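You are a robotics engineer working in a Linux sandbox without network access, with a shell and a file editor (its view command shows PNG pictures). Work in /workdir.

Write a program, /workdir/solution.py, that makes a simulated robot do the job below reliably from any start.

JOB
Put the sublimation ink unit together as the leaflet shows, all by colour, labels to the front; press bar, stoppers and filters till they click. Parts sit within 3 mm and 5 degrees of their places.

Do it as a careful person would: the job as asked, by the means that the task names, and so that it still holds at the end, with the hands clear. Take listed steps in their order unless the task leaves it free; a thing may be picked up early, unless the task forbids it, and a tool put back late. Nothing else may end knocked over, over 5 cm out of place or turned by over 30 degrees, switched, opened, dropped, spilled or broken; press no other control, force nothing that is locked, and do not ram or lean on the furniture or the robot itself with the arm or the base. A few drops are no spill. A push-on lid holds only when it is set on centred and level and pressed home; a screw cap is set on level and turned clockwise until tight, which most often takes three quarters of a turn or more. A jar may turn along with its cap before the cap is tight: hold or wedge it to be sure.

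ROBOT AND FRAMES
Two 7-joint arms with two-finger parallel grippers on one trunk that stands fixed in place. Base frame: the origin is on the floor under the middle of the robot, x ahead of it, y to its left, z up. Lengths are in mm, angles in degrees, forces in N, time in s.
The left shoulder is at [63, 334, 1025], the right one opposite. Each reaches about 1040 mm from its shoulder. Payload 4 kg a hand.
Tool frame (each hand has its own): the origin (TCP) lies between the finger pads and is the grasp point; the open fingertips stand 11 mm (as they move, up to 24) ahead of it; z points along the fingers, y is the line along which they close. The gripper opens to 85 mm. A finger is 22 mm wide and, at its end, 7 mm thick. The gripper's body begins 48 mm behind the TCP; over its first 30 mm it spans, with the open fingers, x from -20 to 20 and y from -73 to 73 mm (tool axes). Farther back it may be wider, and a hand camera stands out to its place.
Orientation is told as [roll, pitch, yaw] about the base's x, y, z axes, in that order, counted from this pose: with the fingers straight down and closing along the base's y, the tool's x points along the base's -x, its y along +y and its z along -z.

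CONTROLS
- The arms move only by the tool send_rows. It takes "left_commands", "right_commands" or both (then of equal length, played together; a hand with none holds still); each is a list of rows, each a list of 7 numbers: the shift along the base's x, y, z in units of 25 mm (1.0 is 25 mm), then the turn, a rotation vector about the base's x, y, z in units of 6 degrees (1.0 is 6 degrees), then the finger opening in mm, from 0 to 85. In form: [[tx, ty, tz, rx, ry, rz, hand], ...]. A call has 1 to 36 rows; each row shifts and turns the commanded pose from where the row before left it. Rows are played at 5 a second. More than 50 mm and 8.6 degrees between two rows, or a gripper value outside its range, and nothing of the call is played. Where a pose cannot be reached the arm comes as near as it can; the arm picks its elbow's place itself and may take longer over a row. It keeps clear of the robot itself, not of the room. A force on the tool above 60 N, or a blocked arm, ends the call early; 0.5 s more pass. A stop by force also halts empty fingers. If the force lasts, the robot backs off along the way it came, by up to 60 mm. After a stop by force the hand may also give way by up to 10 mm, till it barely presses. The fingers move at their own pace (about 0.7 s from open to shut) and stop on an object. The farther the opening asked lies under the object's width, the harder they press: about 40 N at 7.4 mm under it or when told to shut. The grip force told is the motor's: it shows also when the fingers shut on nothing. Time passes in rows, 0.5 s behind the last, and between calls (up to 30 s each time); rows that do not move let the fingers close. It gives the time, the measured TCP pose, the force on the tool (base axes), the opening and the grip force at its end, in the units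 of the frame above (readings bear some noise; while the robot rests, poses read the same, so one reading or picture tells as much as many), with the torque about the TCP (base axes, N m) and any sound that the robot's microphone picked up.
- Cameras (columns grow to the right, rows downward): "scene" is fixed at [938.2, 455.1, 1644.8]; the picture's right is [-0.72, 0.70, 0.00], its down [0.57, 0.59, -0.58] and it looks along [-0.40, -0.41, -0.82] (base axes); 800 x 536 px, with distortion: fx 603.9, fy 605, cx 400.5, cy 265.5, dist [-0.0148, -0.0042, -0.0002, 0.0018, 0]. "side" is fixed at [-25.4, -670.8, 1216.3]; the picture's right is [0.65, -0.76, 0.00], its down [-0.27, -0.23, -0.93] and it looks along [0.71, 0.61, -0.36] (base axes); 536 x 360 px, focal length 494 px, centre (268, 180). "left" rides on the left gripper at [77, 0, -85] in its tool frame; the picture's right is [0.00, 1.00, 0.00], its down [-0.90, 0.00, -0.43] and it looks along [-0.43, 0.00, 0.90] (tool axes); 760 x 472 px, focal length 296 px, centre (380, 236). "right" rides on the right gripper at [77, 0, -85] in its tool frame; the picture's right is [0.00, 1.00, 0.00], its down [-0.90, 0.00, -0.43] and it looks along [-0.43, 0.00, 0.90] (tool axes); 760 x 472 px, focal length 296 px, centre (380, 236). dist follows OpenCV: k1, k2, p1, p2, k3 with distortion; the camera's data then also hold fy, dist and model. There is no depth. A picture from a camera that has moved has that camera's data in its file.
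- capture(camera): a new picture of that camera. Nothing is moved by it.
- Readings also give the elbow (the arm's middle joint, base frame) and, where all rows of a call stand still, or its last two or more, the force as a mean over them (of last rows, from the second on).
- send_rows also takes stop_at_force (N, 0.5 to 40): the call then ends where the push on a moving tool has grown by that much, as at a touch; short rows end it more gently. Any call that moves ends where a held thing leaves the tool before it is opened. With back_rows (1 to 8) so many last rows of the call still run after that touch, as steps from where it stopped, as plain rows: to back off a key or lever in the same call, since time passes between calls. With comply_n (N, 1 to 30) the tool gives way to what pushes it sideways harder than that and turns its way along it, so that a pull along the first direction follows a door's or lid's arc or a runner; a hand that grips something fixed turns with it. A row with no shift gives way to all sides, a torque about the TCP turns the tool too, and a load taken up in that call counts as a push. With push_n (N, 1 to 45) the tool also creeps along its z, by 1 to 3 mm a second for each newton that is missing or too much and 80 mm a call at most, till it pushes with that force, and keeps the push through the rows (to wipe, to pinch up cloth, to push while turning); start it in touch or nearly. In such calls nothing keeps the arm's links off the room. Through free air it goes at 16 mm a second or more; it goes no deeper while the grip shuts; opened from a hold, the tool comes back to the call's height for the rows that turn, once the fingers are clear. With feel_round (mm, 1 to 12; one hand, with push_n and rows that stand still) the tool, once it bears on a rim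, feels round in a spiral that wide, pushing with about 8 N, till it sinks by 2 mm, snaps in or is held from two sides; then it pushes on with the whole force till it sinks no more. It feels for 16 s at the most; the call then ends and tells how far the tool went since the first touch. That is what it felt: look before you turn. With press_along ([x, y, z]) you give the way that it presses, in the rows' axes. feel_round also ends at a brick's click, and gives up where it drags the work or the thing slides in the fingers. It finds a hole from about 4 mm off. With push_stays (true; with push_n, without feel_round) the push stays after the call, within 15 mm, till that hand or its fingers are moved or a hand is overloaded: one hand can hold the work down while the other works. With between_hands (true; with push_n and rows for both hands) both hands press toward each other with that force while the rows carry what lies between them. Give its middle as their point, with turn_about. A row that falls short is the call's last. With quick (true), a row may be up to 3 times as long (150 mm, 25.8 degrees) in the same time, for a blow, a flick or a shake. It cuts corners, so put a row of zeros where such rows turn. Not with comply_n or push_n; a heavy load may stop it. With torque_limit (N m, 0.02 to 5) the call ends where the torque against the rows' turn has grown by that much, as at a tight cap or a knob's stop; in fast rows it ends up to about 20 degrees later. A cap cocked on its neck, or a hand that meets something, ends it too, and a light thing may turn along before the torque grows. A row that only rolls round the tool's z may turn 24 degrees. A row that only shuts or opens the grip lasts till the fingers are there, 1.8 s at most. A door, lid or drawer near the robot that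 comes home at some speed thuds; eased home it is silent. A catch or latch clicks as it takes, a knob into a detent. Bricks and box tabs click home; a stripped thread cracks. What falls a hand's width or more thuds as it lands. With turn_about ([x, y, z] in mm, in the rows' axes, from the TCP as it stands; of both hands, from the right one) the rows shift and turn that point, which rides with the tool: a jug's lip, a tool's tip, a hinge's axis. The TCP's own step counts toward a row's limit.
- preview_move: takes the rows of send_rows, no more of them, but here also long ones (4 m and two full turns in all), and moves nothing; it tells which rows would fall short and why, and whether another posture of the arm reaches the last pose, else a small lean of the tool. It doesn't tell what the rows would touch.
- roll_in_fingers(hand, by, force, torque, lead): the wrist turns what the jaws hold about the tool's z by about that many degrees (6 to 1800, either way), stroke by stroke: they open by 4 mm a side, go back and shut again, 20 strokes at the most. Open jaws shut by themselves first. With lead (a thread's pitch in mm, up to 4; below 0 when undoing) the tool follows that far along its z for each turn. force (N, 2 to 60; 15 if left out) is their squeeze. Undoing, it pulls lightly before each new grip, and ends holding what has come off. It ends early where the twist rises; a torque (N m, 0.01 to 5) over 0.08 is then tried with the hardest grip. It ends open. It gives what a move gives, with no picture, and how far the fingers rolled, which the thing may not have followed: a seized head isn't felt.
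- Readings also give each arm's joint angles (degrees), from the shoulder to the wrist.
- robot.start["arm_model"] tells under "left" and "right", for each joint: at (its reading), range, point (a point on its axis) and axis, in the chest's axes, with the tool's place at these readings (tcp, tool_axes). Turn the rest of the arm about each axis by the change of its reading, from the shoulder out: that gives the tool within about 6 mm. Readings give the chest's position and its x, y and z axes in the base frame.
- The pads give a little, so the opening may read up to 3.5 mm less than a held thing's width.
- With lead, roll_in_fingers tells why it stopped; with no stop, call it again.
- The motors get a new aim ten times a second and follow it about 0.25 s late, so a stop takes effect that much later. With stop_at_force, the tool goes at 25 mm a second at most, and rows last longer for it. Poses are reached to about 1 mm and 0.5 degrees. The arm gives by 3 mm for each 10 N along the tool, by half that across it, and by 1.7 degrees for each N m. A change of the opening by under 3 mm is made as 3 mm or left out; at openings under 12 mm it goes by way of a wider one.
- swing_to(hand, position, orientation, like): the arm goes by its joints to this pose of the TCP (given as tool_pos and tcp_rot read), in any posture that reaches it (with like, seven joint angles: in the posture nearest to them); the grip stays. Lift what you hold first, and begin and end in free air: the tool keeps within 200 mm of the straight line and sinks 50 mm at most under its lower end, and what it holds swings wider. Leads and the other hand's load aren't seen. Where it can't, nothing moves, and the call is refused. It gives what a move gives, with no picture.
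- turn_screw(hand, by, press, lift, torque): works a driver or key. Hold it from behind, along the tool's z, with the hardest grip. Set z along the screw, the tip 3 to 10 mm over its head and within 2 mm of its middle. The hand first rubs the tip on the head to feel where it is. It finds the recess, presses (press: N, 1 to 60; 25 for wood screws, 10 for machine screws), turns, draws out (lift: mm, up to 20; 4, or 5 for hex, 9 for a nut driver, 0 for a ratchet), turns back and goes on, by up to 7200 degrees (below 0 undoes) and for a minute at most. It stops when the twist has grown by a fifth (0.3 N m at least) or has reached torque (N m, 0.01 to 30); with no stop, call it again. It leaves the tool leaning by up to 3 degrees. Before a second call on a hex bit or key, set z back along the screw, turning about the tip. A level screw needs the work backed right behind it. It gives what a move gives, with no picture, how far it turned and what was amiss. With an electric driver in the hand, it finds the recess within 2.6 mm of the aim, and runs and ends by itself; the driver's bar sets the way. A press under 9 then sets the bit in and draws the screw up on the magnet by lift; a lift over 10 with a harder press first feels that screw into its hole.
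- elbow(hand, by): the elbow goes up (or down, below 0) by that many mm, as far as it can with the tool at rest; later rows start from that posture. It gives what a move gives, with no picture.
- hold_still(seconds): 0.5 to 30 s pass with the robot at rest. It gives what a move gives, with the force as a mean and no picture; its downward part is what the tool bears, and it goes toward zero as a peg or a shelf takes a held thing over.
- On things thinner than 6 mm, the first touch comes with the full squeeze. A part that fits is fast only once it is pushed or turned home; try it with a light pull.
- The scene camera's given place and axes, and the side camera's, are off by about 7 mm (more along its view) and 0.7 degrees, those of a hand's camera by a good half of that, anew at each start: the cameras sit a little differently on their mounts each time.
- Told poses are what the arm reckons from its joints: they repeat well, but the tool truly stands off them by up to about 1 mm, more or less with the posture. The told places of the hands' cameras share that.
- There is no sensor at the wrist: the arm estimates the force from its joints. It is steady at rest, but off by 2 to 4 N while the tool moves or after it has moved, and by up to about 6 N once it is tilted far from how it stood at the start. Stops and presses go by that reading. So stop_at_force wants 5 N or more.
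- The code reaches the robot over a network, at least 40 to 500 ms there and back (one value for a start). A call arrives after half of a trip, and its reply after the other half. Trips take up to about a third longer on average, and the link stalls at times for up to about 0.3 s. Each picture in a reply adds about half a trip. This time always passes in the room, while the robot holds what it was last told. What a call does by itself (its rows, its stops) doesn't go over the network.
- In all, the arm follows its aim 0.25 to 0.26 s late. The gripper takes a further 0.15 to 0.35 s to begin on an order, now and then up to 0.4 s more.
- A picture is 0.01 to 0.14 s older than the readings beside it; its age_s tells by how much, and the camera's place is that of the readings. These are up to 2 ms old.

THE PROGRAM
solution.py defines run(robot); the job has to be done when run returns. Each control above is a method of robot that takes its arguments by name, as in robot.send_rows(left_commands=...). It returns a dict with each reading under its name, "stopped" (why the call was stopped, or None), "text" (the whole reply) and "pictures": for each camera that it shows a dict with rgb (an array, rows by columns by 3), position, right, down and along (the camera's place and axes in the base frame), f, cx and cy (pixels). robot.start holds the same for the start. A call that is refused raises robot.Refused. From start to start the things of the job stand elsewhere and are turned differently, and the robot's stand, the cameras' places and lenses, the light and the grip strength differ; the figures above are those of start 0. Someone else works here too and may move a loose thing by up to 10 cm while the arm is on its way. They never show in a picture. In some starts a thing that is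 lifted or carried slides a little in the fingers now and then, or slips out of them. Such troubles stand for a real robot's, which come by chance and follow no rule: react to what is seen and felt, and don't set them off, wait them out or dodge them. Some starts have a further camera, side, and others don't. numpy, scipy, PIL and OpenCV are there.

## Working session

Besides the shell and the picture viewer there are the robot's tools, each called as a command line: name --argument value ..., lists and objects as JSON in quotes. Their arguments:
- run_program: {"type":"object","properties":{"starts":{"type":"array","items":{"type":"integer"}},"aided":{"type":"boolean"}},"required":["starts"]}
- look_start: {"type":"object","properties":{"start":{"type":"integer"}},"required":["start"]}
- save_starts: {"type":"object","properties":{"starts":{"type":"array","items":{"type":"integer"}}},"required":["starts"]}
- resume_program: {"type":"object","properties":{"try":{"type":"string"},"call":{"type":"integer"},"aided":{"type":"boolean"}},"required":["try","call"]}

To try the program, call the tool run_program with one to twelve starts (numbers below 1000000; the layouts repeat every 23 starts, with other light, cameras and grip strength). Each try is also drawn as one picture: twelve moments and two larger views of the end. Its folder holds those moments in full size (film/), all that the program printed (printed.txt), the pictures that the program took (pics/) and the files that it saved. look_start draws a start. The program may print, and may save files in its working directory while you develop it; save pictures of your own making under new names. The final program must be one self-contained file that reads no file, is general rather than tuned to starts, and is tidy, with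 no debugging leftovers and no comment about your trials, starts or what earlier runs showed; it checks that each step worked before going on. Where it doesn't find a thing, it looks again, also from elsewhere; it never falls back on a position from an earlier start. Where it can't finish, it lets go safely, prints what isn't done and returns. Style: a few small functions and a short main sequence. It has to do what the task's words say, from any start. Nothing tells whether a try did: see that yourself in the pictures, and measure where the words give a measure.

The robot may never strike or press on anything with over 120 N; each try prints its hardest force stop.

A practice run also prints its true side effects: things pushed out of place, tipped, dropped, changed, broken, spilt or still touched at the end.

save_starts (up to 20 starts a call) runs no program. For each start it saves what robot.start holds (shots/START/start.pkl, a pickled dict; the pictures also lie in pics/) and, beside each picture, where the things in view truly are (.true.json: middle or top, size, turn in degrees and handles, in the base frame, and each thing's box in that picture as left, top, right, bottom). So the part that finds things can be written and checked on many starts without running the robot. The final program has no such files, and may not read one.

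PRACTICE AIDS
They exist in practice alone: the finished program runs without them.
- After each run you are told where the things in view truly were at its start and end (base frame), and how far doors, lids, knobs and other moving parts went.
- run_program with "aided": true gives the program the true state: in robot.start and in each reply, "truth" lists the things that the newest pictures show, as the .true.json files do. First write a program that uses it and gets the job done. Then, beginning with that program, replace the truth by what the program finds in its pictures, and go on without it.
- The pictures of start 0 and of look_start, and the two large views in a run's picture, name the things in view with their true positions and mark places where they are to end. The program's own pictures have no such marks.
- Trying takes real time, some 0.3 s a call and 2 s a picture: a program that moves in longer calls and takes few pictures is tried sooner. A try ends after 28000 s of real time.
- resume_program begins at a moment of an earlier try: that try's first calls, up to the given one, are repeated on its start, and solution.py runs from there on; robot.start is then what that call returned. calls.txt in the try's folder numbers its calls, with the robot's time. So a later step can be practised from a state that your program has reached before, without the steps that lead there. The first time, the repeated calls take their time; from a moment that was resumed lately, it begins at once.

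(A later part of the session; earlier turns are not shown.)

```bash
cd /workdir && cat src/a_geom.py src/b_fit.py
```

```text
"""Assemble the sublimation ink unit: tanks, retaining bar, fill stoppers, air filters.

Poses are 4 x 4 matrices (mm). Every thing is a set of boxes and upright cylinders in its own
frame; these shapes serve to find it, to measure its pose and to keep the hands clear of it.
"""
import collections
import contextlib
import copy
import functools
import itertools
import warnings

import cv2
import numpy as np
from scipy import ndimage
from scipy.spatial.transform import Rotation

warnings.filterwarnings("ignore", "Gimbal lock")
X, Y, Z = np.eye(3)
RANDOM = np.random.default_rng(0)


# ---------------------------------------------------------------- poses

def frame(point=(0, 0, 0), turn=(0, 0, 0)):
    """Pose from a point and a rotation vector in degrees."""
    pose = np.eye(4)
    pose[:3, :3] = cv2.Rodrigues(np.radians(np.asarray(turn, float)))[0]
    pose[:3, 3] = point
    return pose


def inverse(pose):
    return np.linalg.inv(pose)


def apply(pose, points):
    return np.asarray(points) @ pose[:3, :3].T + pose[:3, 3]


def placed(poses, points):
    """The points (first three columns) at each of the poses."""
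    return (poses[:, :3, :3] @ points[:, :3].T + poses[:, :3, 3:]).transpose(0, 2, 1)


def nudged(pose, shift=(0, 0, 0), turn=(0, 0, 0)):
    """The pose shifted, and turned about its own origin, along the outer axes."""
    result = frame(turn=turn) @ pose
    result[:3, 3] = pose[:3, 3] + shift
    return result


def raised(poses, height):
    return frame(Z * height) @ poses


def turn_between(start, end):
    return Rotation.from_matrix(end[:3, :3] @ start[:3, :3].T).as_rotvec(degrees=True)


def distance(one, other):
    return np.linalg.norm(one[:3, 3] - other[:3, 3])


# ---------------------------------------------------------------- shapes

def box(x0, x1, y0, y1, z0, z1):
    low, high = np.array([x0, y0, z0]), np.array([x1, y1, z1])
    return [0, *(low + high) / 2, *abs(high - low) / 2]


def rod(diameter, z0, z1, x=0, y=0):
    return [1, x, y, (z0 + z1) / 2, diameter / 2, diameter / 2, (z1 - z0) / 2]


TABLE = 760
COLOURS = ("cyan", "magenta", "yellow", "black")
POCKET_X = dict(zip(COLOURS, (-63, -21, 21, 63)))
BORE_Y = {"stopper": -21, "filter": 21}
FLOOR, RIM, TANK_TOP, PORT_TOP, PORT_Y, POST_X, POST_TOP, STEM = 7, 39, 80, 88, 16, 93, 87, 7

SHAPES = {name: np.array(parts, float) for name, parts in {
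    "holder": [box(-85, 85, y * 25.7, y * 29.8, 4, RIM) for y in (-1, 1)]
    + [box(x - 3.3, x + 3.3, -25.7, 25.7, 4, RIM) for x in (-42, 0, 42)]
    + [box(x * 80.7, x * 85, -25.7, 25.7, 4, RIM) for x in (-1, 1)]
    + [rod(10, 4, POST_TOP, x) for x in (-POST_X, POST_X)]
    + [rod(5, POST_TOP, 96, x) for x in (-POST_X, POST_X)]
    + [box(-102.5, 167, -36.5, 36.5, 0, 4), box(107.5, 160, -26, 19.5, 4, 40.5)],
    "tank": [box(-16.8, 16.8, -24.8, 24.8, 0, 55.5), box(-17, 17, -25, 25, 55.5, TANK_TOP),
             rod(13, TANK_TOP, PORT_TOP, 0, -PORT_Y), rod(11, TANK_TOP, PORT_TOP, 0, PORT_Y),
             rod(8, PORT_TOP + .15, PORT_TOP + .2, 0, -PORT_Y), rod(5.2, PORT_TOP + .15, PORT_TOP + .2, 0, PORT_Y)],
    "bar": [box(-87, 87, -4.5, 4.5, 0, 8), box(-11, 11, -3, 3, 8, 38)]
    + [rod(15.3, 0, 8, x) for x in (-POST_X, POST_X)] + [rod(6.2, 8.15, 8.2, x) for x in (-POST_X, POST_X)],
    "stopper": [rod(7.6, .5, STEM), rod(14, STEM, 19.8)],
    "filter": [rod(5, .3, STEM), rod(10.2, STEM, 12), rod(17, 12, 21), rod(13, 21, 23.5), rod(5.2, 23.5, 30)],
    "block": [box(-80, 80, -36, 36, 0, 12)]
    + [rod(bore, 12.15, 12.2, x, y) for x in POCKET_X.values() for y, bore in zip(BORE_Y.values(), (8.4, 5.8))],
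}.items()}
TUBES = np.array([box(-68, 156, 29, 36, 0, 22), box(111, 156, 10, 35.5, 0, 54)])
FITTINGS = np.array([box(58, 102, -24, 24, -118, -76), box(30, 85, -20, 20, -145, -115),
                     box(35, 78, -46, 46, -186, -150), box(-54, -26, -22, 22, -134, -86)])
PLUGS = ("stopper", "filter")
HOLDER, BLOCK, BAR = ("holder", None), ("block", None), ("bar", None)
LEDGES = [(BLOCK, (0, 0, 12), 90), (HOLDER, (134, -3, 40.5), 40), (HOLDER, (0, 0, FLOOR + TANK_TOP), 100)]  # with their reach
TANKS = [("tank", colour) for colour in COLOURS]
ORDER = [*TANKS, BAR, *itertools.product(PLUGS, ("magenta", "yellow", "cyan", "black"))]

# Faces to pinch: closing axis, width, from and to what height the face runs, and trial places for
# the pad (height of its lowest corner, how far its leading corner passes the thing's axis).
GRIP_FACES = {
    "tank": [(Y, 50, 40, 80, (54, 64), (11,)), (X, 34, 40, 80, (54, 64), (0, 11))],
    "bar": [(X, 22, 9, 38, (11, 19), (3.5, 7, 11)), (Y, 6, 9, 38, (11, 19), (11,))],
    "stopper": [(X, 14, STEM, 20, (0, 4, 6, 9, 12.5), (4.2, 5.8, 9, 13, 17))],
    "filter": [(X, 17, 12, 21, (2, 6, 9.5, 12.5), (5.4, 7.2, 11, 15, 19))],
}


def mounting(name):
    """A part's place in the holder's frame."""
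    kind, colour = name
    if kind in PLUGS:
        return frame([POCKET_X[colour], PORT_Y if kind == "filter" else -PORT_Y, FLOOR + PORT_TOP - STEM])
    return frame(Z * POST_TOP if name == BAR else [POCKET_X[colour], 0, FLOOR])


def height_of(shape):
    return (shape[:, 3] + shape[:, 6]).max()


def middle(shape, pose):
    return apply(pose, Z * height_of(shape) / 2)


def fingertip(gap):
    """How far the fingertips stand ahead of the TCP at this opening."""
    return np.sqrt(57.5 ** 2 - (gap / 2 - 5.6) ** 2) - 33


def gripper(gap):
    """Fingers, linkage, body, camera and wrist in the tool frame."""
    tip, half = fingertip(gap), gap / 2
    parts = [box(-20, 20, -30, 30, -78, -48), rod(80, -150, -78), rod(88, -350, -142)]
    for side in (-1, 1):
        parts += [box(-11, 11, side * half, side * (half + 7), tip - 37.5, tip),
                  box(-8, 8, side * (half + 7), side * (half + 13), tip - 40, tip - 7)]
        for share in np.linspace(0, 1, 5):
            y, z = (half + 7.5) * (1 - share) + 13 * share, (tip - 44) * (1 - share) - 77 * share
            parts.append(box(-19.5, 19.5, side * (y - 6.5), side * (y + 6.5), z - 6, z + 6))
            y, z = (half + 25) * (1 - share) + (50 + gap / 7) * share, (tip - 50) * (1 - share) - (62 + gap / 4) * share
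            parts.append(box(-14, 14, side * (y - 14), side * (y + 7), z - 7, z + 7))
    return np.array(parts, float)


def outside(shape, points):
    """Distance of each point (rows) from each solid (columns); below zero inside."""
    x, y, z = abs(points.T[:, :, None] - shape.T[1:4, None])
    round_ = shape[:, 0] == 1
    x[:, round_], y[:, round_] = np.hypot(x[:, round_], y[:, round_]), -1e3
    excess = np.array([x, y, z]) - shape.T[4:, None]
    return np.sqrt((np.maximum(excess, 0) ** 2).sum(0)) + np.minimum(excess.max(0), 0)


def hidden(shape, points, eye, grow=0.0):
    """Which points the shape hides from the eye."""
    start, ray = (eye - shape[:, 1:4])[None], (points - eye)[:, None] + 1e-9
    half = np.maximum(shape[:, 4:] + grow, 1e-6)
    near, far = (-half * np.sign(ray) - start) / ray, (half * np.sign(ray) - start) / ray
    a, b = (ray[..., :2] ** 2).sum(2), (ray[..., :2] * start[..., :2]).sum(2)
    root = b * b - a * ((start[..., :2] ** 2).sum(2) - half[:, 0] ** 2)
    round_, width = shape[:, 0] == 1, np.sqrt(np.maximum(root, 0))
    near, far = near.max(2), far.min(2)
    near = np.where(round_, np.maximum(near, (-b - width) / a), near)
    far = np.where(round_, np.minimum(far, (-b + width) / a), far)
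    return ((near < far) & (near < 1) & (far > 0)).any(1)


def outline(shape, eye, step):
    """Points on the edges and contours that the eye sees, with their directions."""
    points, tangents, owners = [], [], []
    for index, (round_, *rest) in enumerate(shape):
        centre, half, lines = np.array(rest[:3]), np.array(rest[3:]), []
        if round_:
            angles = np.linspace(0, 2 * np.pi, max(12, int(7 * half[0] / step)), endpoint=False)
            ring = np.c_[np.cos(angles), np.sin(angles), 0 * angles]
            for end in ((-1, 1) if half[2] > .1 else (1,)):
                points.append(centre + ring * half[0] + Z * end * half[2])
                tangents.append(np.cross(Z, ring))
            away = eye - centre
            spread = np.arccos(min(1, half[0] / max(np.hypot(*away[:2]), 1e-6)))
            for angle in np.arctan2(away[1], away[0]) + np.array([-spread, spread]):
                lines.append((half[0] * np.array([np.cos(angle), np.sin(angle), 0]), 2))
        else:
            for axis, one, other in itertools.product(range(3), (-1, 1), (-1, 1)):
                lines.append((np.roll([0, one, other], axis) * half, axis))
        for offset, axis in lines:
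            count = int(2 * half[axis] / step)
            along = np.tile(np.eye(3)[axis], (count, 1))
            points.append(centre + offset + along * (np.arange(count)[:, None] - (count - 1) / 2) * step)
            tangents.append(along)
        owners += [index] * (sum(map(len, points)) - len(owners))
    points, tangents = np.vstack(points), np.vstack(tangents)
    gaps = outside(shape, points)
    gaps[np.arange(len(points)), owners] = 1
    keep = (gaps.min(1) > .1) & ~hidden(shape, points, eye, -.05)
    return points[keep], tangents[keep]


# ---------------------------------------------------------------- measuring in pictures

GLARE = .3  # pixels by which bright areas may seem to spread into dark ones
HUES = {"cyan": (-158, 22, .16), "magenta": (-34, 24, .16), "yellow": (52, 15, .18), "orange": (12, 22, .13),
        "wood": (35, 30, .07)}  # hue, its spread, and the tint that is too pale to count


class View:
    """One picture of a hand camera."""

    def __init__(self, picture, tool, gap, mount):
        self.rgb = picture["rgb"]
        self.smooth = cv2.GaussianBlur(self.rgb.astype(np.float32), (0, 0), .6)
        self.paints = {}
        self.focal = picture["f"]
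        self.centre = np.array([picture["cx"], picture["cy"]]) - .5
        self.told = np.eye(4)
        self.told[:3] = np.array([picture[key] for key in ("right", "down", "along", "position")]).T
        self.tool, self.gap, self.mount = tool, gap, mount

    def camera(self, mount=None):
        mount = self.mount if mount is None else mount
        return self.told @ frame(mount[:3], mount[3:])

    def blockers(self, others):
        """The gripper and these (shape, pose), in the camera's frame."""
        back = inverse(self.camera())
        return [(shape, back @ pose) for shape, pose in [(gripper(self.gap), self.tool), *others]]

    def pixels(self, points):
        """Pixels of points given in the camera's frame."""
        return points[..., :2] / np.maximum(points[..., 2:], 1) * self.focal + self.centre

    def edges(self):
        edges = grain(self.smooth, .5)
        return np.dstack([edges.real, edges.imag])

    def paint(self, name):
        """How well each pixel passes for a paint, from 0 to 255."""
        if name not in self.paints:
            red, green, blue = cv2.split(self.smooth)
            bright = np.maximum(np.maximum(red, green), blue)
            tint = (red - (green + blue) / 2 + .866j * (green - blue)) / (bright + 20)
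            grey, light = np.clip(1.7 - abs(tint) * 5, 0, 1), np.clip(bright / 70 - .7, 0, 1)
            if name in HUES:
                hue, spread, pale = HUES[name]
                off = (np.angle(tint, deg=True) - hue + 180) % 360 - 180
                likeness = np.clip(abs(tint) / pale - 1, 0, 1) * np.exp(-(off / spread) ** 2)
            elif name == "white":
                likeness = grey * light
            elif name == "black":
                likeness = np.clip(2.2 - abs(tint) * 6, 0, 1) * np.clip((215 - bright) / 150, 0, 1)
            else:
                busy = cv2.GaussianBlur(np.hypot(*cv2.split(cv2.GaussianBlur(self.edges, (0, 0), 1.2))), (0, 0), 1.5)
                busy = np.clip(busy * 3.3 - .45, 0, 1)
                likeness = grey * busy * np.clip((260 - bright) / 110, 0, 1) if name == "glossy" else .2 + .8 * grey * (1 - busy) * (1 - light / 2)
            self.paints[name] = np.uint8(likeness * 255)
        return self.paints[name]

    def flattened(self, image, grid, height):
        """An image of this view laid on a level grid at a height."""
        (x, y), cell = grid[0, 0], grid[1, 0, 0] - grid[0, 0, 0]
        plane = inverse(self.camera())[:3] @ [[0, cell, x], [cell, 0, y], [0, 0, height], [0, 0, 1]]
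        plane[:2] = plane[:2] * self.focal + np.outer(self.centre, plane[2])
        return cv2.warpPerspective(image, plane, grid.shape[1::-1], flags=cv2.WARP_INVERSE_MAP | cv2.INTER_LINEAR)

    def shows(self, pixels, border):
        return ((pixels > border) & (pixels < np.array(self.rgb.shape[1::-1]) - 1 - border)).all(-1)


def sample(image, pixels):
    return cv2.remap(image, pixels.astype(np.float32), None, cv2.INTER_LINEAR, borderMode=cv2.BORDER_REPLICATE)


def edges_near(view, pixels, normals, reach):
    """For each outline point: the way along its normal to the nearest clear edge, that edge's
    contrast, and whether it rises or falls in brightness."""
    steps = np.arange(-reach - 1, reach + 1.1, .5)
    line = pixels[:, None] + steps[:, None] * normals[:, None]
    along = normals[:, None, ::-1] * [1, -1]
    profile = sum(sample(view.smooth, line + along * side) for side in (-1, 0, 1)) / 3
    change = profile[:, 2:] - profile[:, :-2]
    slope = np.linalg.norm(change, axis=2) / np.sqrt(3)
    before, here, after = slope[:, :-2], slope[:, 1:-1], slope[:, 2:]
    peak = (here >= before) & (here > after)
    contrast = peak * here * 8 / np.sqrt(profile[:, 2:-2].mean(2) + 8)
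    best = np.arange(len(pixels)), (np.sqrt(contrast) * np.exp(-(steps[2:-2] / reach) ** 2)).argmax(1)
    bend = np.minimum(before[best] - 2 * here[best] + after[best], -1e-6)
    offset = steps[2:-2][best[1]] + .25 * (before[best] - after[best]) / bend * peak[best]
    return offset, contrast[best], np.tanh(change[:, 1:-1][best].mean(1) / 15)


def in_sight(view, shape, pose, blockers, step):
    """The outline points of a shape that a view shows, their pixels, and the outline's normals there.
    The pose, and those of the (shape, pose) that may hide it, are in the camera's frame."""
    points, tangents = outline(shape, inverse(pose)[:3, 3], step)
    seen = apply(pose, points)
    pixels = view.pixels(seen)
    along = view.pixels(apply(pose, points + tangents * .1)) - pixels
    length = np.linalg.norm(along, axis=1)
    keep = view.shows(pixels, 4) & (length * seen[:, 2] > .025 * view.focal)
    for other, at in blockers:
        back = inverse(at)
        keep[keep] = ~hidden(other, apply(back, seen[keep] * .99), back[:3, 3], .5)
    return points[keep], pixels[keep], (along[keep] / length[keep, None])[:, ::-1] * [1, -1]


def fit(sights, sigma, reaches=(6, 4, 3, 2, 2), step=2.5):
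    """Unknowns (prior spread sigma, zero if fixed) that lay outlines on the pictures' edges.
    A sight is (view, shape, place, blockers), where place(unknowns) is the shape's pose in the camera's frame."""
    sigma = np.array(sigma, float)
    free = np.diag(sigma)[sigma > 0]
    state = np.zeros(len(free))
    for reach in reaches:
        rows = []
        for view, shape, place, blockers in sights:
            points, pixels, normals = in_sight(view, shape, place(state @ free), blockers, step)
            if len(points):
                moved = [view.pixels(apply(place(state @ free + .01 * way), points)) - pixels for way in free]
                rows.append(np.c_[(*edges_near(view, pixels, normals, reach), 100 * (moved * normals).sum(2).T)])
        if not rows:
            break
        rows = np.vstack(rows)
        offset, strength, slopes = rows[:, 0], rows[:, 1], np.c_[rows[:, 3:], rows[:, 2] * GLARE]
        trust, change = strength ** 2 / (strength ** 2 + 36), np.zeros(len(free) + 1)
        for _ in range(5):
            weighted = slopes.T * trust / (1 + ((offset - slopes @ change) / (.25 * reach)) ** 2)
            change = np.linalg.solve(weighted @ slopes + np.eye(len(change)), weighted @ offset - [*state, 0])
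        state += change[:-1]
    return state @ free


def measure(shape, pose, views, sigma, others=(), about=None, **options):
    """The pose refined in these views, by shifts and turns along the axes of the frame about.
    Others are the (shape, pose) that may stand in the way."""
    about = frame(middle(shape, pose)) if about is None else about
    inner = inverse(about) @ pose

    def sight(view):
        outer = inverse(view.camera()) @ about
        return view, shape, lambda change: outer @ frame(change[:3], change[3:]) @ inner, view.blockers(others)

    change = fit([sight(view) for view in views], sigma, **options)
    return about @ frame(change[:3], change[3:]) @ inner


def agreement(view, shape, poses, others, blur):
    """For each of these poses, all near the first: how well the view's edges suit the shape's outline, up to 1."""
    poses = inverse(view.camera()) @ poses
    points, _, normals = in_sight(view, shape, poses[0], view.blockers(others), 1 + np.ptp(shape[:, 1:4] + shape[:, 4:]) / 60)
    if not len(points):
        return np.zeros(len(poses))
    edges = sample(cv2.GaussianBlur(view.edges, (0, 0), blur), view.pixels(placed(poses, points)))
    return (edges @ [1, 1j] @ (normals @ [1, -1j]) ** 2).real / (len(points) + 5)


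def locate(shape, pose, view, sigma, others, about=None):
    """Like measure, in one view, for a thing that may be a few sigma off. Also gives the agreement."""
    about = frame(middle(shape, pose)) if about is None else about
    draws = RANDOM.normal(0, np.linspace(0, 2, 3000)[:, None], (3000, 6)) * np.sign(sigma)
    moves = np.tile(np.eye(4), (len(draws), 1, 1))
    moves[:, :3, 3], moves[:, :3, :3] = (draws * sigma)[:, :3], Rotation.from_rotvec((draws * sigma)[:, 3:], degrees=True).as_matrix()
    poses = about @ moves @ inverse(about) @ pose
    best = poses[(agreement(view, shape, poses, others, 1.5) * np.exp(-(draws ** 2).sum(1) / 40)).argmax()]
    pose = measure(shape, best, [view], sigma, others, about, reaches=(4, 3, 2, 2), step=1.5)
    return pose, agreement(view, shape, pose[None], others, .5)[0]


def finger_marks(gap):
    """The rubber of the finger pads and the light strip beside it, in the tool frame."""
    tip, half = fingertip(gap), gap / 2
    return np.array([part for side in (-1, 1) for part in (
        box(-11, 11, side * half, side * (half + 1.3), tip - 37.5, tip),
        box(10.95, 11, side * (half + 1.45), side * (half + 6.6), tip - 37.5, tip - 2.9))])


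def grain(image, faint):
    """Clear edges as unit complex numbers at twice the angle of their normals; nil where it is plain."""
    shades = np.log(image + 12)
    across, down = cv2.Sobel(shades, -1, 1, 0), cv2.Sobel(shades, -1, 0, 1)
    xx, xy, yy = (cv2.transform(product, np.ones((1, 3))) for product in (across * across, across * down, down * down))
    return (xx - yy + 2j * xy) / (xx + yy + faint ** 2)


def camera_mount(views):
    """How the camera sits on its hand, from the fingers in its pictures."""
    shifts, score = np.mgrid[-8:8.1, -8:8.1, -14:14.1].reshape(3, -1).T, 0
    for view in views:
        pose = inverse(view.told) @ view.tool
        points, tangents = outline(finger_marks(view.gap), inverse(pose)[:3, 3], 2.5)
        along = (view.pixels(apply(pose, points + tangents)) - view.pixels(apply(pose, points))) @ [1, 1j]
        edges = sample(cv2.GaussianBlur(view.edges, (0, 0), .8), view.pixels(apply(pose, points) - shifts[:, None]))
        score -= (edges @ [1, 1j] @ (along.conj() / along)).real
    guess = np.r_[shifts[score.argmax()], 0, 0, 0]
    sights = [(view, finger_marks(view.gap),
               lambda change, view=view: inverse(view.camera(guess + change)) @ view.tool, []) for view in views]
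    return guess + fit(sights, [2, 2, 2, .1, .1, .1], (2, 2, 2), step=1)
```

```bash
cd /workdir && cat src/c_find.py src/d_bench.py src/d_grip.py; cat harness.py; cat k46.py; ls v | head -30; pgrep -af python
```

```text
# ---------------------------------------------------------------- finding things

CELL = 2
GRID = np.mgrid[400:900:CELL, -500:640:CELL].transpose(1, 2, 0)


def spots(xs, ys, zs):
    return np.array(list(itertools.product(xs, ys, zs)), float)


def corners(shape, grow=0):
    return shape[:, None, 1:4] + (shape[:, None, 4:] + grow) * spots(*[(-1, 1)] * 3)


def ring(radius, y, z):
    return np.array([[radius, y, z], [-radius, y, z], [0, y + radius, z], [0, y - radius, z]])


# Places on each kind of thing that show its paint from any side; None stands for its ink colour.
SPOTS = {
    "holder": {"magenta": spots([127], [-12], [40]), "cyan": spots([114], [-12], [40]),
               "yellow": spots([140], [-12], [40]), "white": spots([-83, 0, 83], [-28, 28], [RIM])},
    "block": {"wood": spots([0, -74, -42, 42, 74], [0, -30, 30], [12])},
    "tank": {"white": np.r_[spots([-11, 11], [0, 20], [80]), ring(4, PORT_Y, PORT_TOP)], None: ring(5, -PORT_Y, PORT_TOP)},
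    "fallen tank": {"white": np.r_[spots([0], [-12, 12], [68]), spots([0], [PORT_Y], [84])],
                    None: np.r_[spots([0], [-15, 15], [50]), spots([-2, 0, 2], [-PORT_Y], [85])]},
    "bar": {"orange": np.r_[spots([-4, 4], [0], [18, 30]), spots([-85, -45, 45, 85], [0], [4])]},
    "stopper": {None: np.r_[spots([0], [0], [13, 4]), ring(5, 0, 17)]},
    "filter": {"white": np.r_[ring(7, 0, 15), spots([0], [0], [4, 9])], None: spots([0], [0], [25, 28])},
}

# How each kind may rest: the turn from upright, the height of its origin, and the paint all round it.
RESTS = {
    "holder": [(Z * 0, 0, None)], "block": [(Z * 0, 0, "bare")], "bar": [(Z * 0, 0, None), (X * 99, 8.8, None)],
    "tank": [(Z * 0, 0, None), (Y * 90, 17, None), (Y * -90, 17, None), (X * 90, 25, None), (X * -90, 25, None)],
    "stopper": [(Y * 90, 7, "bare"), (Z * 0, 12 - STEM, "wood")],
    "filter": [(Y * 90, 8.5, "bare"), (Y * 62, 2.1, "bare"), (Z * 0, 12 - STEM, "wood")],
}


def unhidden(view, solids, level=0):
    """The weight of each pixel: nil on the fingers and on solids that rise over this level, else the greater the nearer the table."""
    rows, columns = np.indices(view.rgb.shape[:2], np.float32) - np.float32(view.centre[::-1, None, None])
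    mask = (300 / (view.told[2, 3] - TABLE)) ** 4 / (1 + (rows ** 2 + columns ** 2) / view.focal ** 2) ** 2
    mask = np.pad(np.float32(mask[5:-5, 5:-5]), 5)
    for shape, pose in [(gripper(view.gap), view.tool), *solids]:
        for points in apply(pose, corners(shape, 1)):
            seen = apply(inverse(view.camera()), points)
            if seen[:, 2].min() > 5 and points[:, 2].max() > TABLE + level + 7 and shape is not SHAPES["block"]:
                cv2.fillConvexPoly(mask, cv2.convexHull(view.pixels(seen).round().astype(np.int32)), 0)
    return mask


def colouring(name, pose):
    """The paints to be expected of a thing at this pose, each with its places."""
    ground = next((paint for _, height, paint in RESTS[name[0]] if abs(pose[2, 3] - TABLE - height) < .1), None)
    ink = "glossy" if name == ("stopper", "black") and ground == "bare" else name[1]
    kind = "fallen tank" if name in TANKS and pose[2, 2] < .5 else name[0]
    paints = [(paint or ink, apply(pose, places)) for paint, places in SPOTS[kind].items()]
    if ground:
        reach = np.abs(SHAPES[name[0]][:, 4:6]).max(0) + 9
        around = apply(pose, spots([-reach[0], reach[0]], [-reach[1], reach[1]], [0, 25]))
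        paints.append((ground, np.c_[around[:, :2], np.full(8, pose[2, 3] + (STEM if ground == "wood" else 0))]))
    return paints


def traces(kind, pose, eye, step):
    """Lines (points, directions) that an eye in the thing's frame sees: the outline, and on a lying
    stopper the streaks of light along its stem, which tell its two ends apart."""
    lines = [outline(SHAPES[kind], eye, step)]
    if kind == "stopper" and pose[2, 2] < .5:
        angles = np.arctan2(eye[1], eye[0]) + np.radians([-44, -22, 0, 22, 44])
        streaks = np.array([[3.8 * np.cos(angle), 3.8 * np.sin(angle), z] for angle in angles for z in (2, 3.2, 4.4, 5.5)])
        lines.append((streaks, 0 * streaks + Z))
    return lines


def traced(outline_mark, streak_mark=1):
    return outline_mark * np.clip(.5 + 2 * streak_mark, 0, 1)


def rating(name, pose, views, masks):
    """How well colours and edges in these views suit the named thing at this pose, from 0 to 1."""
    paints, marks, weights = colouring(name, pose), 0, .02
    for view, mask in zip(views, masks):
        back, seen = inverse(view.camera()), []
        for paint, places in paints:
            pixels = view.pixels(apply(back, places))[None]
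            seen.append((sample(view.paint(paint), pixels) / 255, pixels))
        for points, tangents in traces(name[0], pose, inverse(back @ pose)[:3, 3], 2):
            pixels, ahead = (view.pixels(apply(back @ pose, points + tangents * way))[None] for way in (0, .1))
            along = (ahead - pixels) @ [1, 1j]
            seen.append((-(sample(view.edges, pixels) @ [1, 1j] * along.conj() / (along + 1e-9)).real, pixels))
        marks += np.array([(mark * sample(mask, pixels)).mean() for mark, pixels in seen])
        weights += np.array([sample(mask, pixels).mean() for _, pixels in seen])
    colours, lines = np.split(marks / weights, [len(paints)])
    if DEBUG: print(np.round(marks/weights,2).tolist(),end='')  #D
    scale = 1.3 if paints[0][0] == "glossy" else .7 if paints[-1][0] == "wood" else 1  # by how well it stands out there
    return scale * traced(*lines) * np.prod(colours + .01 / weights[:len(paints)]) ** (1 / len(paints))


def agreed(views, masks, grid, height, paint=None):
    """A paint, or else the edges, on a level grid, as far as the views agree on it there."""
    total, weights = 0, .05
    for view, mask in zip(views, masks):
        weight = view.flattened(mask, grid, height)
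        flat = view.flattened(view.paint(paint) if paint else view.smooth, grid, height)
        flat = flat / np.float32(255) if paint else grain(flat, .4 * np.ptp(grid[:2, 0, 0]))
        total, weights = total + flat * weight, weights + weight
    return total / weights


def guesses(name, views, masks, grid, level):
    """Poses on the table, or on a level over it, at which the views agree on the thing's colours and outline, best first."""
    layer = functools.cache(lambda height, paint: agreed(views, masks, grid, height, paint).ravel())

    def layers(points, paint):
        return [(layer(round(z / 2 / cell) * 2 * cell, paint), round(x / cell) * grid.shape[1] + round(y / cell))
                for x, y, z in points]

    def following(cells, points, tangents):
        along = np.complex64(tangents @ [1j, 1])
        edges = sum(flat.take(cells + shift, mode="clip") * way.conj() ** 2 for way, (flat, shift) in zip(along, layers(points, None)))
        return -edges.real / sum(abs(along) ** 2)

    shape, cell, found = SHAPES[name[0]], grid[1, 0, 0] - grid[0, 0, 0], []
    size = np.linalg.norm(shape[:, 1:4] + shape[:, 4:], axis=1).max()
    for turn, height, _ in RESTS[name[0]][:1 if level else None]:
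        rest = frame(Z * (TABLE + level + height), turn)
        lines = traces(name[0], rest, rest[2, :3] * 1000, 1.5 + size / 20)
        for yaw in np.arange(0, 360 if turn.any() or name[0] not in PLUGS else 1, min(15, 350 / size)):
            pose = frame(turn=Z * yaw) @ rest
            paints = [layers(places, paint) for paint, places in colouring(name, pose)]
            cells, scores = np.flatnonzero(paints[0][0][0] > .15) - paints[0][0][1], 1
            for places in paints:
                scores = scores * np.mean([flat.take(cells + shift, mode="clip") for flat, shift in places], 0) ** (1 / len(paints))
                cells, scores = cells[scores > .35], scores[scores > .35]
            scores *= traced(*(following(cells, apply(pose, points), tangents @ pose[:2, :3].T) for points, tangents in lines))
            found += [(scores[i], nudged(pose, [*grid.reshape(-1, 2)[cells[i] % (grid.size // 2)], 0])) for i in np.argsort(-scores)[:4]]
    return sorted(found, key=lambda guess: -guess[0])


def possible(kind, pose, others):
    """Whether a thing can be there: a plug stands upright only in a hole of its size, and nothing lies within another thing."""
    if kind in PLUGS and pose[2, 2] > .9:
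        return all(min(distance(pose, hole) for hole in holes(kind, at)) < 6 for shape, at in others if shape is SHAPES["block"])
    return all(outside(shape, apply(inverse(at) @ pose, SHAPES[kind][:, 1:4])).min() > 3 for shape, at in others if shape is not TUBES)


def holes(kind, block):
    return [block @ frame([x, BORE_Y[kind], 12 - STEM]) for x in POCKET_X.values()]


def find(name, views, others, grid=GRID, level=0):
    """Likely poses of a thing in these views, each with its rating, best first."""
    masks = [unhidden(view, others, level) for view in views]
    tried, found = [], []
    for score, guess in guesses(name, views, masks, grid, level):
        if len(tried) > 5 or tried and score < .5 * tried[0][0]:
            break
        fresh = all(distance(guess, pose) > 8 or np.linalg.norm(turn_between(guess, pose)) > 25 for _, pose in tried)
        if fresh and possible(name[0], guess, others):
            tried.append((score, guess))
            near = sorted(views, key=lambda view: distance(view.told, guess))[:4]
            pose = measure(SHAPES[name[0]], guess, near, (3, 3, 0, 0, 0, 10), others, reaches=(4, 3, 2, 2))
            found.append((rating(name, pose, views, masks), pose))
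            if DEBUG: print('   ',name,show(guess),'%.2f rating %.2f'%(score,found[-1][0]))  #D
    return sorted(found, key=lambda result: -result[0])


def adjust(views, things):
    """Refine the camera's mount in one hand's views, together with the places of these (shape, pose)."""
    mount = views[0].mount.copy()

    def moving(view, pose, index):
        return lambda change: inverse(view.camera(mount + change[:6])) @ nudged(pose, [*change[index:index + 2], 0], Z * change[index + 2])

    sights = [(view, shape, moving(view, pose, 6 + 3 * index), view.blockers([]))
              for view in views for index, (shape, pose) in enumerate(things)]
    sights += [(view, finger_marks(view.gap), lambda change, view=view: inverse(view.camera(mount + change[:6])) @ view.tool, [])
               for view in views]
    change = fit(sights, [1, 1, 1, .4, .4, .4] + [2, 2, 1] * len(things), (4, 3, 2, 2), step=4)
    views[0].mount += change[:6]


# ---------------------------------------------------------------- what stands on the table

LOW, TALL, WIDE = 60, 275, 144  # heights allowed for unknown things, and the width from which one counts as tall


class Bench:
    def __init__(self, hands):
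        self.hands, self.things, self.leads = hands, {}, {}
        self.handled, self.done, self.unclicked = [], [], []
        self.wall, self.front, self.clutter = 480, 450, []

    def solids(self, *without):
        tubes = [(TUBES, self.things[HOLDER])] if HOLDER in self.things and HOLDER not in without else []
        return [(SHAPES[name[0]], pose) for name, pose in self.things.items() if name not in without] + tubes

    def others(self, *names):
        """What else stands on the table."""
        return self.solids(*names, *[hand.name() for hand in self.hands])

    def loads(self):
        return [(SHAPES[hand.name()[0]], hand.pose @ hand.load[1]) for hand in self.hands if hand.load]

    def place(self, name, pose):
        """Note where a thing is; parts that are mounted go along with the holder."""
        if name == HOLDER:
            for part in self.done:
                self.things[part] = pose @ inverse(self.things[HOLDER]) @ self.things[part]
        self.things[name] = pose

    def seat(self, name):
        """Where a part belongs."""
        return self.things[HOLDER] @ mounting(name)

    def ahead(self, name):
        """The bench as it will be when this part's turn has come."""
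        later = copy.copy(self)
        later.things = dict(self.things)
        for part in ORDER[:ORDER.index(name)]:
            if part not in self.done:
                later.things[part] = later.seat(part)
        return later

    def from_things(self, *without):
        """For each cell of the grid, its distance from the known things."""
        free = np.ones(GRID.shape[:2], np.uint8)
        for shape, pose in self.solids(*without):
            cells = (apply(pose, corners(shape).reshape(-1, 3))[:, :2] - GRID[0, 0]) / CELL
            cv2.fillConvexPoly(free, cv2.convexHull(cells[:, ::-1].astype(np.int32)), 0)
        return ndimage.distance_transform_edt(free) * CELL

    def chart(self, views):
        """Find the ends of the dark table top, and whatever else covers it in all views."""
        masks, xs, ys = [unhidden(view, []) for view in views], GRID[:, 0, 0], GRID[0, :, 1]
        edges = ndimage.uniform_filter(agreed(views, masks, GRID, TABLE).real, 3)
        self.wall = ys[(edges[xs > 560].mean(0) * (ys > 200)).argmax()]
        self.front = xs[(edges[:, ys < self.wall].mean(1) * (xs > 420)).argmin()]
        brights = [cv2.morphologyEx(view.smooth.max(2), cv2.MORPH_CLOSE, np.ones((13, 13))) for view in views]
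        darkest = np.min([np.where(view.flattened(mask, GRID, TABLE) > 0, view.flattened(bright, GRID, TABLE), 255)
                          for view, mask, bright in zip(views, masks, brights)], 0)
        top = (GRID[..., 0] > self.front + 8) & (GRID[..., 1] < self.wall - 8)
        covered = top & (darkest > 1.5 * np.median(darkest[top]) + 12) & (self.from_things() > 20)
        depth = ndimage.distance_transform_edt(ndimage.binary_fill_holes(covered)) * CELL
        self.clutter = []
        for height, half in ((LOW, 14), (TALL, WIDE / 2)):
            if depth.max() > half:
                region = (ndimage.distance_transform_edt(depth <= half) * CELL < half * 1.5) & (depth > 0)
                spread = ndimage.distance_transform_edt(~region) - ndimage.distance_transform_edt(region)
                self.clutter.append((TABLE + height, spread * CELL))

    def from_clutter(self, points):
        cells = np.clip(np.round((points[..., :2] - GRID[0, 0]) / CELL).astype(int), 0, np.array(GRID.shape[:2]) - 1)
        gaps = np.full(points.shape[:-1], 99.)
        for top, spread in self.clutter:
            gaps = np.minimum(gaps, np.maximum(spread[cells[..., 0], cells[..., 1]], points[..., 2] - top))
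        return gaps

    def from_wall(self, points):
        """The table's left end is taken for a wall, with a window sill that juts out of it."""
        inward = self.wall - points[..., 1]
        sill = np.hypot(np.maximum(inward - 58, 0), np.maximum(abs(points[..., 2] - 995) - 30, 0))
        return np.minimum(inward, sill)

    def room(self, tools, spheres, name=None):
        """For each tool pose, how far the balls stay from the wall and the known things but the
        named one, and how far from the clutter."""
        centres = placed(tools, spheres)
        wall, clutter = ((gaps(centres) - spheres[:, 3]).min(1) for gaps in (self.from_wall, self.from_clutter))
        return np.minimum(clearance(tools, spheres, self.solids(name)), wall), clutter


# ---------------------------------------------------------------- clearance and grips

def balls(shape):
    """Balls (x, y, z, radius) that fill a shape, with the corners of its slabs as points."""
    found = []
    for round_, *rest in shape:
        centre, half = np.array(rest[:3]), np.array(rest[3:])
        radius = max(half.min(), 2)
        spans = np.maximum(half - radius, 0) * ([0, 0, 1] if round_ else 1)
        lines = [np.linspace(-span, span, int(span / radius * 1.3 + .6) + 1) * (span > radius / 3.25) for span in spans]
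        found += [[*centre + offset, half[0] if round_ and half[0] < 10 else radius] for offset in itertools.product(*lines)]
        if not round_ and half.max() > 15 and half[0] != 19.5:
            found += [[*centre + half * signs, 0] for signs in itertools.product((-1, 1), repeat=3)]
    return np.array(found)


@functools.cache
def hand_balls(opening):
    return balls(np.vstack([gripper(opening), FITTINGS]))


def load_balls(kind, hold, width):
    """Balls that fill the hand and what it holds."""
    spheres = balls(SHAPES[kind])
    return np.vstack([hand_balls(width), np.c_[apply(hold, spheres[:, :3]), spheres[:, 3]]])


def clearance(poses, spheres, obstacles, most=20.0):
    """For each pose, how far the balls stay from the obstacles, a list of (shape, pose)."""
    centres, radii = placed(poses, spheres).reshape(-1, 3), np.tile(spheres[:, 3], len(poses))
    bottoms, gaps = centres[:, 2] - radii, np.full(len(poses), most)
    for shape, pose in obstacles:
        points = apply(pose, corners(shape).reshape(-1, 3))
        near = np.flatnonzero(bottoms < points[:, 2].max() + most)
        for axis, low, high in zip((0, 1), points.min(0), points.max(0)):
            near = near[abs(centres[near, axis] - (low + high) / 2) - radii[near] < (high - low) / 2 + most]
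        near = near[gaps[near // len(spheres)] > -5]
        for part in np.array_split(near, len(near) // 20000 + 1):
            np.minimum.at(gaps, part // len(spheres), outside(shape, apply(inverse(pose), centres[part])).min(1) - radii[part])
    return gaps


def lowest(poses, spheres):
    return (poses[:, 2, :3] @ spheres[:, :3].T + poses[:, 2, 3:] - spheres[:, 3]).min(1)


def pinch(tip, ahead, closing, width):
    """Tool pose with the fingertips at tip, pointing ahead and closing along that axis."""
    tool = np.eye(4)
    tool[:3] = np.c_[np.cross(closing, ahead), closing, ahead, tip - ahead * fingertip(width)]
    return tool


@functools.cache
def grips(kind):
    """Ways to hold a thing, as (tool pose in its frame, its width there, cost)."""
    found = []
    for (closing, width, low, high, bottoms, depths), lean, way in itertools.product(
            GRIP_FACES[kind], (0, 20, 27, 35, 50, 65, 80, 90, 100, 115, 135), (1,) if kind in PLUGS else (1, -1)):
        across = np.cross(closing, Z) * way
        sine, cosine = np.sin(np.radians(lean)), np.cos(np.radians(lean))
        for bottom, depth in itertools.product(bottoms, depths):
            tip, ahead = Z * (bottom + 11 * sine) + across * (depth - 11 * abs(cosine)), across * sine - Z * cosine
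            tool = pinch(tip, ahead, closing, width)
            axis = apply(inverse(tool), np.outer(np.arange(low + .25, high, .5), Z))
            held = np.clip(np.minimum(11 - abs(axis[:, 0]), fingertip(width) - axis[:, 2]) / 3, 0, 1).sum() / 2
            lying = kind in PLUGS and depth < width / 2 and lean > 20
            free = clearance(tool[None], hand_balls(width + 1), [(SHAPES[kind], frame())])[0] > 0
            if held > 3.5 and free and (lean or way > 0) and (bottom > 8 or lying and lean < 90):
                cost = 12 / min(held, 18) + (lean / 45) ** 2 * (kind == "tank") + (lying and depth < width / 3)
                found.append((tip, ahead, closing, width, cost))
    if kind in PLUGS:  # by its two ends, where a lying plug cannot be had by its sides
        length, radius = round(SHAPES[kind][-1, [3, 6]].sum()), GRIP_FACES[kind][0][1] / 2
        found += [([radius * depth, aside, length / 2], X, Z, length, 5) for depth, aside in ((.75, 0), (.5, -6.5), (.5, 6.5))]
    return [(pinch(tip, ahead, closing * side, width), width, cost) for tip, ahead, closing, width, cost in found for side in (-1, 1)]


# development harness: truth as detector
import pickle, sys, time

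np.set_printoptions(suppress=True, linewidth=170, precision=1)
KINDS = {"ink tank holder": "holder", "retaining bar": "bar", "plug block": "block", "leaflet": "leaflet"}
SHAPES["leaflet"] = np.array([box(-210, 210, -97, 97, 0, 265)], float)
def true_pose(t):
    n = t['name']; w = n.split()
    name = (KINDS[n], None) if n in KINDS else ({"tank": "tank", "stopper": "stopper", "filter": "filter"}[w[-1]], w[0])
    R = frame(t['centre'], Z * t['yaw']); kind = name[0]
    if kind in PLUGS: R = R @ frame(turn=-t['tilt'] * Y)
    elif t['tilt'] > 3: R = R @ frame(turn=t['tilt'] * X)
    return name, R @ frame([-32 * (kind == 'holder'), 0, -t['size'][2] / 2])
def truths(reply):
    T = reply.get('truth') or []
    if isinstance(T, dict): T = T.get('things', [])
    return dict(true_pose(t) for t in T if t['name'] in KINDS or t['name'].split()[-1] in ('tank', 'stopper', 'filter'))
def show(T): return f"{T[:3,3]} yaw {np.degrees(np.arctan2(T[1,0],T[0,0])):.1f} z {np.round(T[:3,2],2).tolist()}"

DEBUG=False
class DEV: log=None; n=0; truth={}; last={}
def log(*a):
    if DEV.log: print(*a,file=DEV.log,flush=True)
def dev_start(bench): DEV.log=open('log.txt','w'); DEV.moves=open('moves.txt','w'); DEV.truth=truths(bench.hands[0].robot.start); DEV.bench=bench
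def dev_look(hand):
    rep=hand.robot.capture(camera=hand.side); pic=rep['pictures'][hand.side]; v=View(pic,hand.pose,hand.gap,hand.mount)
    DEV.last=truths(rep); DEV.truth.update(DEV.last); b=DEV.bench
    pickle.dump(dict(pic={**pic,'rgb':cv2.imencode('.png',pic['rgb'])[1]},tool=hand.pose,gap=hand.gap,mount=hand.mount.copy(),truth=dict(DEV.truth),side=hand.side,things=dict(b.things),load=hand.load,done=list(b.done)),open('w%03d.pkl'%DEV.n,'wb')); DEV.n+=1; return v
def state(hand):
    r=hand.reply; extra={k:v for k,v in r.items() if not any(k.endswith(e) for e in('tool_pos','tcp_rot','contact_force','torque','finger_gap','finger_force','angles','elbow','mean force','z of')) and k not in('text','pictures','truth','clock','chest position','chest axes') and v}
    if DEV.log: print(f"w{DEV.n} {hand.side[0]} t {r['clock']} p {hand.pose[:3,3]} aim-p {(hand.aim-hand.pose)[:3,3]} F {hand.force} gap {hand.gap} ff {r[hand.side+'_finger_force']} q {np.round(hand.joints).astype(int).tolist()}",extra or '',file=DEV.moves,flush=True)
def err(n,p,t):
    c=Z*(SHAPES[n[0]][:,3]+SHAPES[n[0]][:,6]).max()/2; d=apply(p,c)-apply(t,c)
    if n[0] in PLUGS: a=np.degrees(np.arccos(np.clip(p[:3,2]@t[:3,2],-1,1)))
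    else: a=min(np.linalg.norm(turn_between(q,t)) for q in ([p] if n[0] in('tank','holder') else [p,p@frame(turn=Z*180)]))
    return d,a
def report(tag,name,found,before=None):
    t=DEV.truth.get(name); s=f'  w{DEV.n-1} {tag} {title(name)}'
    for i,(r,p) in enumerate(found[:3]):
        s+=' | %.2f'%r
        if t is not None: d,a=err(name,p,t); s+=' err %s %.1f'%(d,a) if i==0 else ' (%.0f %.0f)'%(np.linalg.norm(d),a)
        elif i==0: s+=' '+show(p)
        if before is not None: d,a=err(name,p,before); s+=' moved %s %.1f'%(d,a)
    log(s)
from w import *
R=pickle.load(open('v/lineups.pkl','rb')); np.set_printoptions(precision=1)
data=[]
for r in R:
    run,s,w=r[:3].astype(int); V=[W(run,s,w-1),W(run,s,w)]
    if V[0].load is None: continue
    T=V[1].tool; u=T[:3,3]-V[1].told[:3,3]; u[2]=0; u/=np.linalg.norm(u); data.append((r,V,np.array([u,np.cross(Z,u),Z])))
def test(sig,label,shift=0):
    out=[]
    for r,V,B in data:
        name,hold=V[0].load; lying=V[0].things[name][2,2]<.9; hold=frame(Z*(shift[name[0]=='filter'] if lying else shift[2]))@hold
        for v in V:
            others=[(SHAPES[n[0]],p) for n,p in v.things.items() if n!=name]
            pose,score=locate(SHAPES[name[0]],v.tool@hold,v,sig,others,v.tool@frame(turn=Y*-38))
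            if score>.25: hold=inverse(v.tool)@pose
        e=B@err(name,V[1].tool@hold,V[1].truth[name])[0]; out.append([r[3],(r[4] if r[4]>=70 else 50) if lying else 0,*(e-r[11:14])])
    o=np.array(out); s=label
    for kind in (0,1):
        for lo,hi in ((0,30),(30,70),(70,120)):
            x=o[(o[:,0]==kind)&(o[:,1]>=lo)&(o[:,1]<hi)]; s+=' | %d '%len(x)+'%.1f±%.1f z%.1f±%.1f'%(x[:,2].mean(),x[:,2].std(),x[:,4].mean(),x[:,4].std())
    print(s,' rms %.2f'%np.sqrt((o[:,2]**2).mean()),flush=True)
S0={k:SHAPES[k].copy() for k in PLUGS}
def scaled(r,z):
    for k in PLUGS:
        s=S0[k].copy(); c=height_of(s)/2; s[:,4:6]*=r; s[:,6]*=z; s[:,3]=c+(s[:,3]-c)*z; SHAPES[k]=s
for r,sz,sh in eval(sys.argv[1]):
    scaled(r,1); test((1.8,1,sz,.5,2,.5),'r%.2f s%.1f %s'%(r,sz,sh),sh)
R0.pkl
R1.pkl
a.png
b.png
big23.pkl
big24.pkl
big25.pkl
big26.pkl
big27.pkl
big28.pkl
big29.pkl
big30.pkl
big31.pkl
big32.pkl
big33.pkl
big34.pkl
big35.pkl
big36.pkl
big37.pkl
big38.pkl
big39.pkl
big40.pkl
black0.pkl
black1.pkl
blackA0.pkl
blackA1.pkl
blackF.pkl
c.png
lineups.pkl
mount23.pkl
```

```bash
cd /workdir && export OMP_NUM_THREADS=1 OPENBLAS_NUM_THREADS=1 && cat w.py lg.sh && (timeout 550 python k46.py "[(1,.7,(-1.5,-3.3,0))]" > v/o1 2>&1 & timeout 550 python k46.py "[(1,.7,(0,0,0))]" > v/o2 2>&1; wait); cat v/o1 v/o2
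```

```text
from dev import *
import dev
def W(run,s,i):
    d=load(f'runs/{run:03d}_start{s}/w{i:03d}.pkl'); pic={**d['pic'],'rgb':cv2.imdecode(d['pic']['rgb'],1)}
    v=View(pic,d['tool'],d['gap'],d['mount']); v.truth,v.things,v.load,v.done,v.side=d['truth'],d['things'],d['load'],d['done'],d['side']; return v
def crop(v,p,half=45,S=4,gam=.55):
    u=v.pixels(apply(inverse(v.camera()),p)); im=cv2.getRectSubPix(np.ascontiguousarray(v.rgb[...,::-1]),(2*half,2*half),tuple(map(float,u.round())))
    return cv2.resize((255*(im/255.)**gam).astype(np.uint8),None,fx=S,fy=S,interpolation=cv2.INTER_CUBIC)
def bench_at(run,s,i):
    r=fake(s%23); b=Bench([Hand(r,side) for side in('left','right')]); v=W(run,s,i); b.things=dict(v.things); b.done=list(v.done)
    vs=[W(run,s,k) for k in range(8)]; mounts={}
    for k in range(8,16): u=W(run,s,k); mounts[u.side]=u.mount
    for u in vs: u.mount=mounts[u.side]
    t=b.things; b.things=dict(W(run,s,17).things); b.chart(vs); b.things=t
    return b
# compact log: lg.sh RUN START [from-pattern]
awk '/press z/{n++; last=$0; next} {if(n){print last " (x" n ")"; n=0} print}' runs/$1_start$2/log.txt | grep -v -E "spot|aim error|detour" | sed -E 's/ +/ /g; s/\[ /[/g; s/ \]/]/g' | cut -c1-${W:-150}
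r1.00 s0.7 (0, 0, 0) | 13 -0.1±1.2 z-0.6±1.5 | 6 -0.3±1.4 z0.2±1.6 | 53 1.1±1.5 z-0.2±1.2 | 33 0.5±1.1 z-0.9±1.2 | 20 0.9±1.1 z-1.0±1.5 | 9 2.6±1.4 z-1.5±1.0  rms 1.69
```

```bash
cd /workdir && export OMP_NUM_THREADS=1 OPENBLAS_NUM_THREADS=1 && cat v/o1; echo; time (timeout 570 python k46.py "[(1,.7,(-1.5,-3.3,0))]" > v/o1 2>&1); cat v/o1; nproc; uptime
```

```text
r1.00 s0.7 (-1.5, -3.3, 0) | 13 -0.1±1.2 z-0.6±1.5 | 6 -0.9±1.9 z0.9±1.4 | 53 0.3±1.6 z0.1±1.2 | 33 0.5±1.1 z-0.9±1.2 | 20 -0.6±1.6 z0.1±1.1 | 9 1.0±1.5 z-0.3±1.0  rms 1.53
1
 02:17:37 up 12:51,  0 users,  load average: 2.62, 2.68, 1.91
real	0m17.552s
user	0m14.294s
sys	0m3.418s
```

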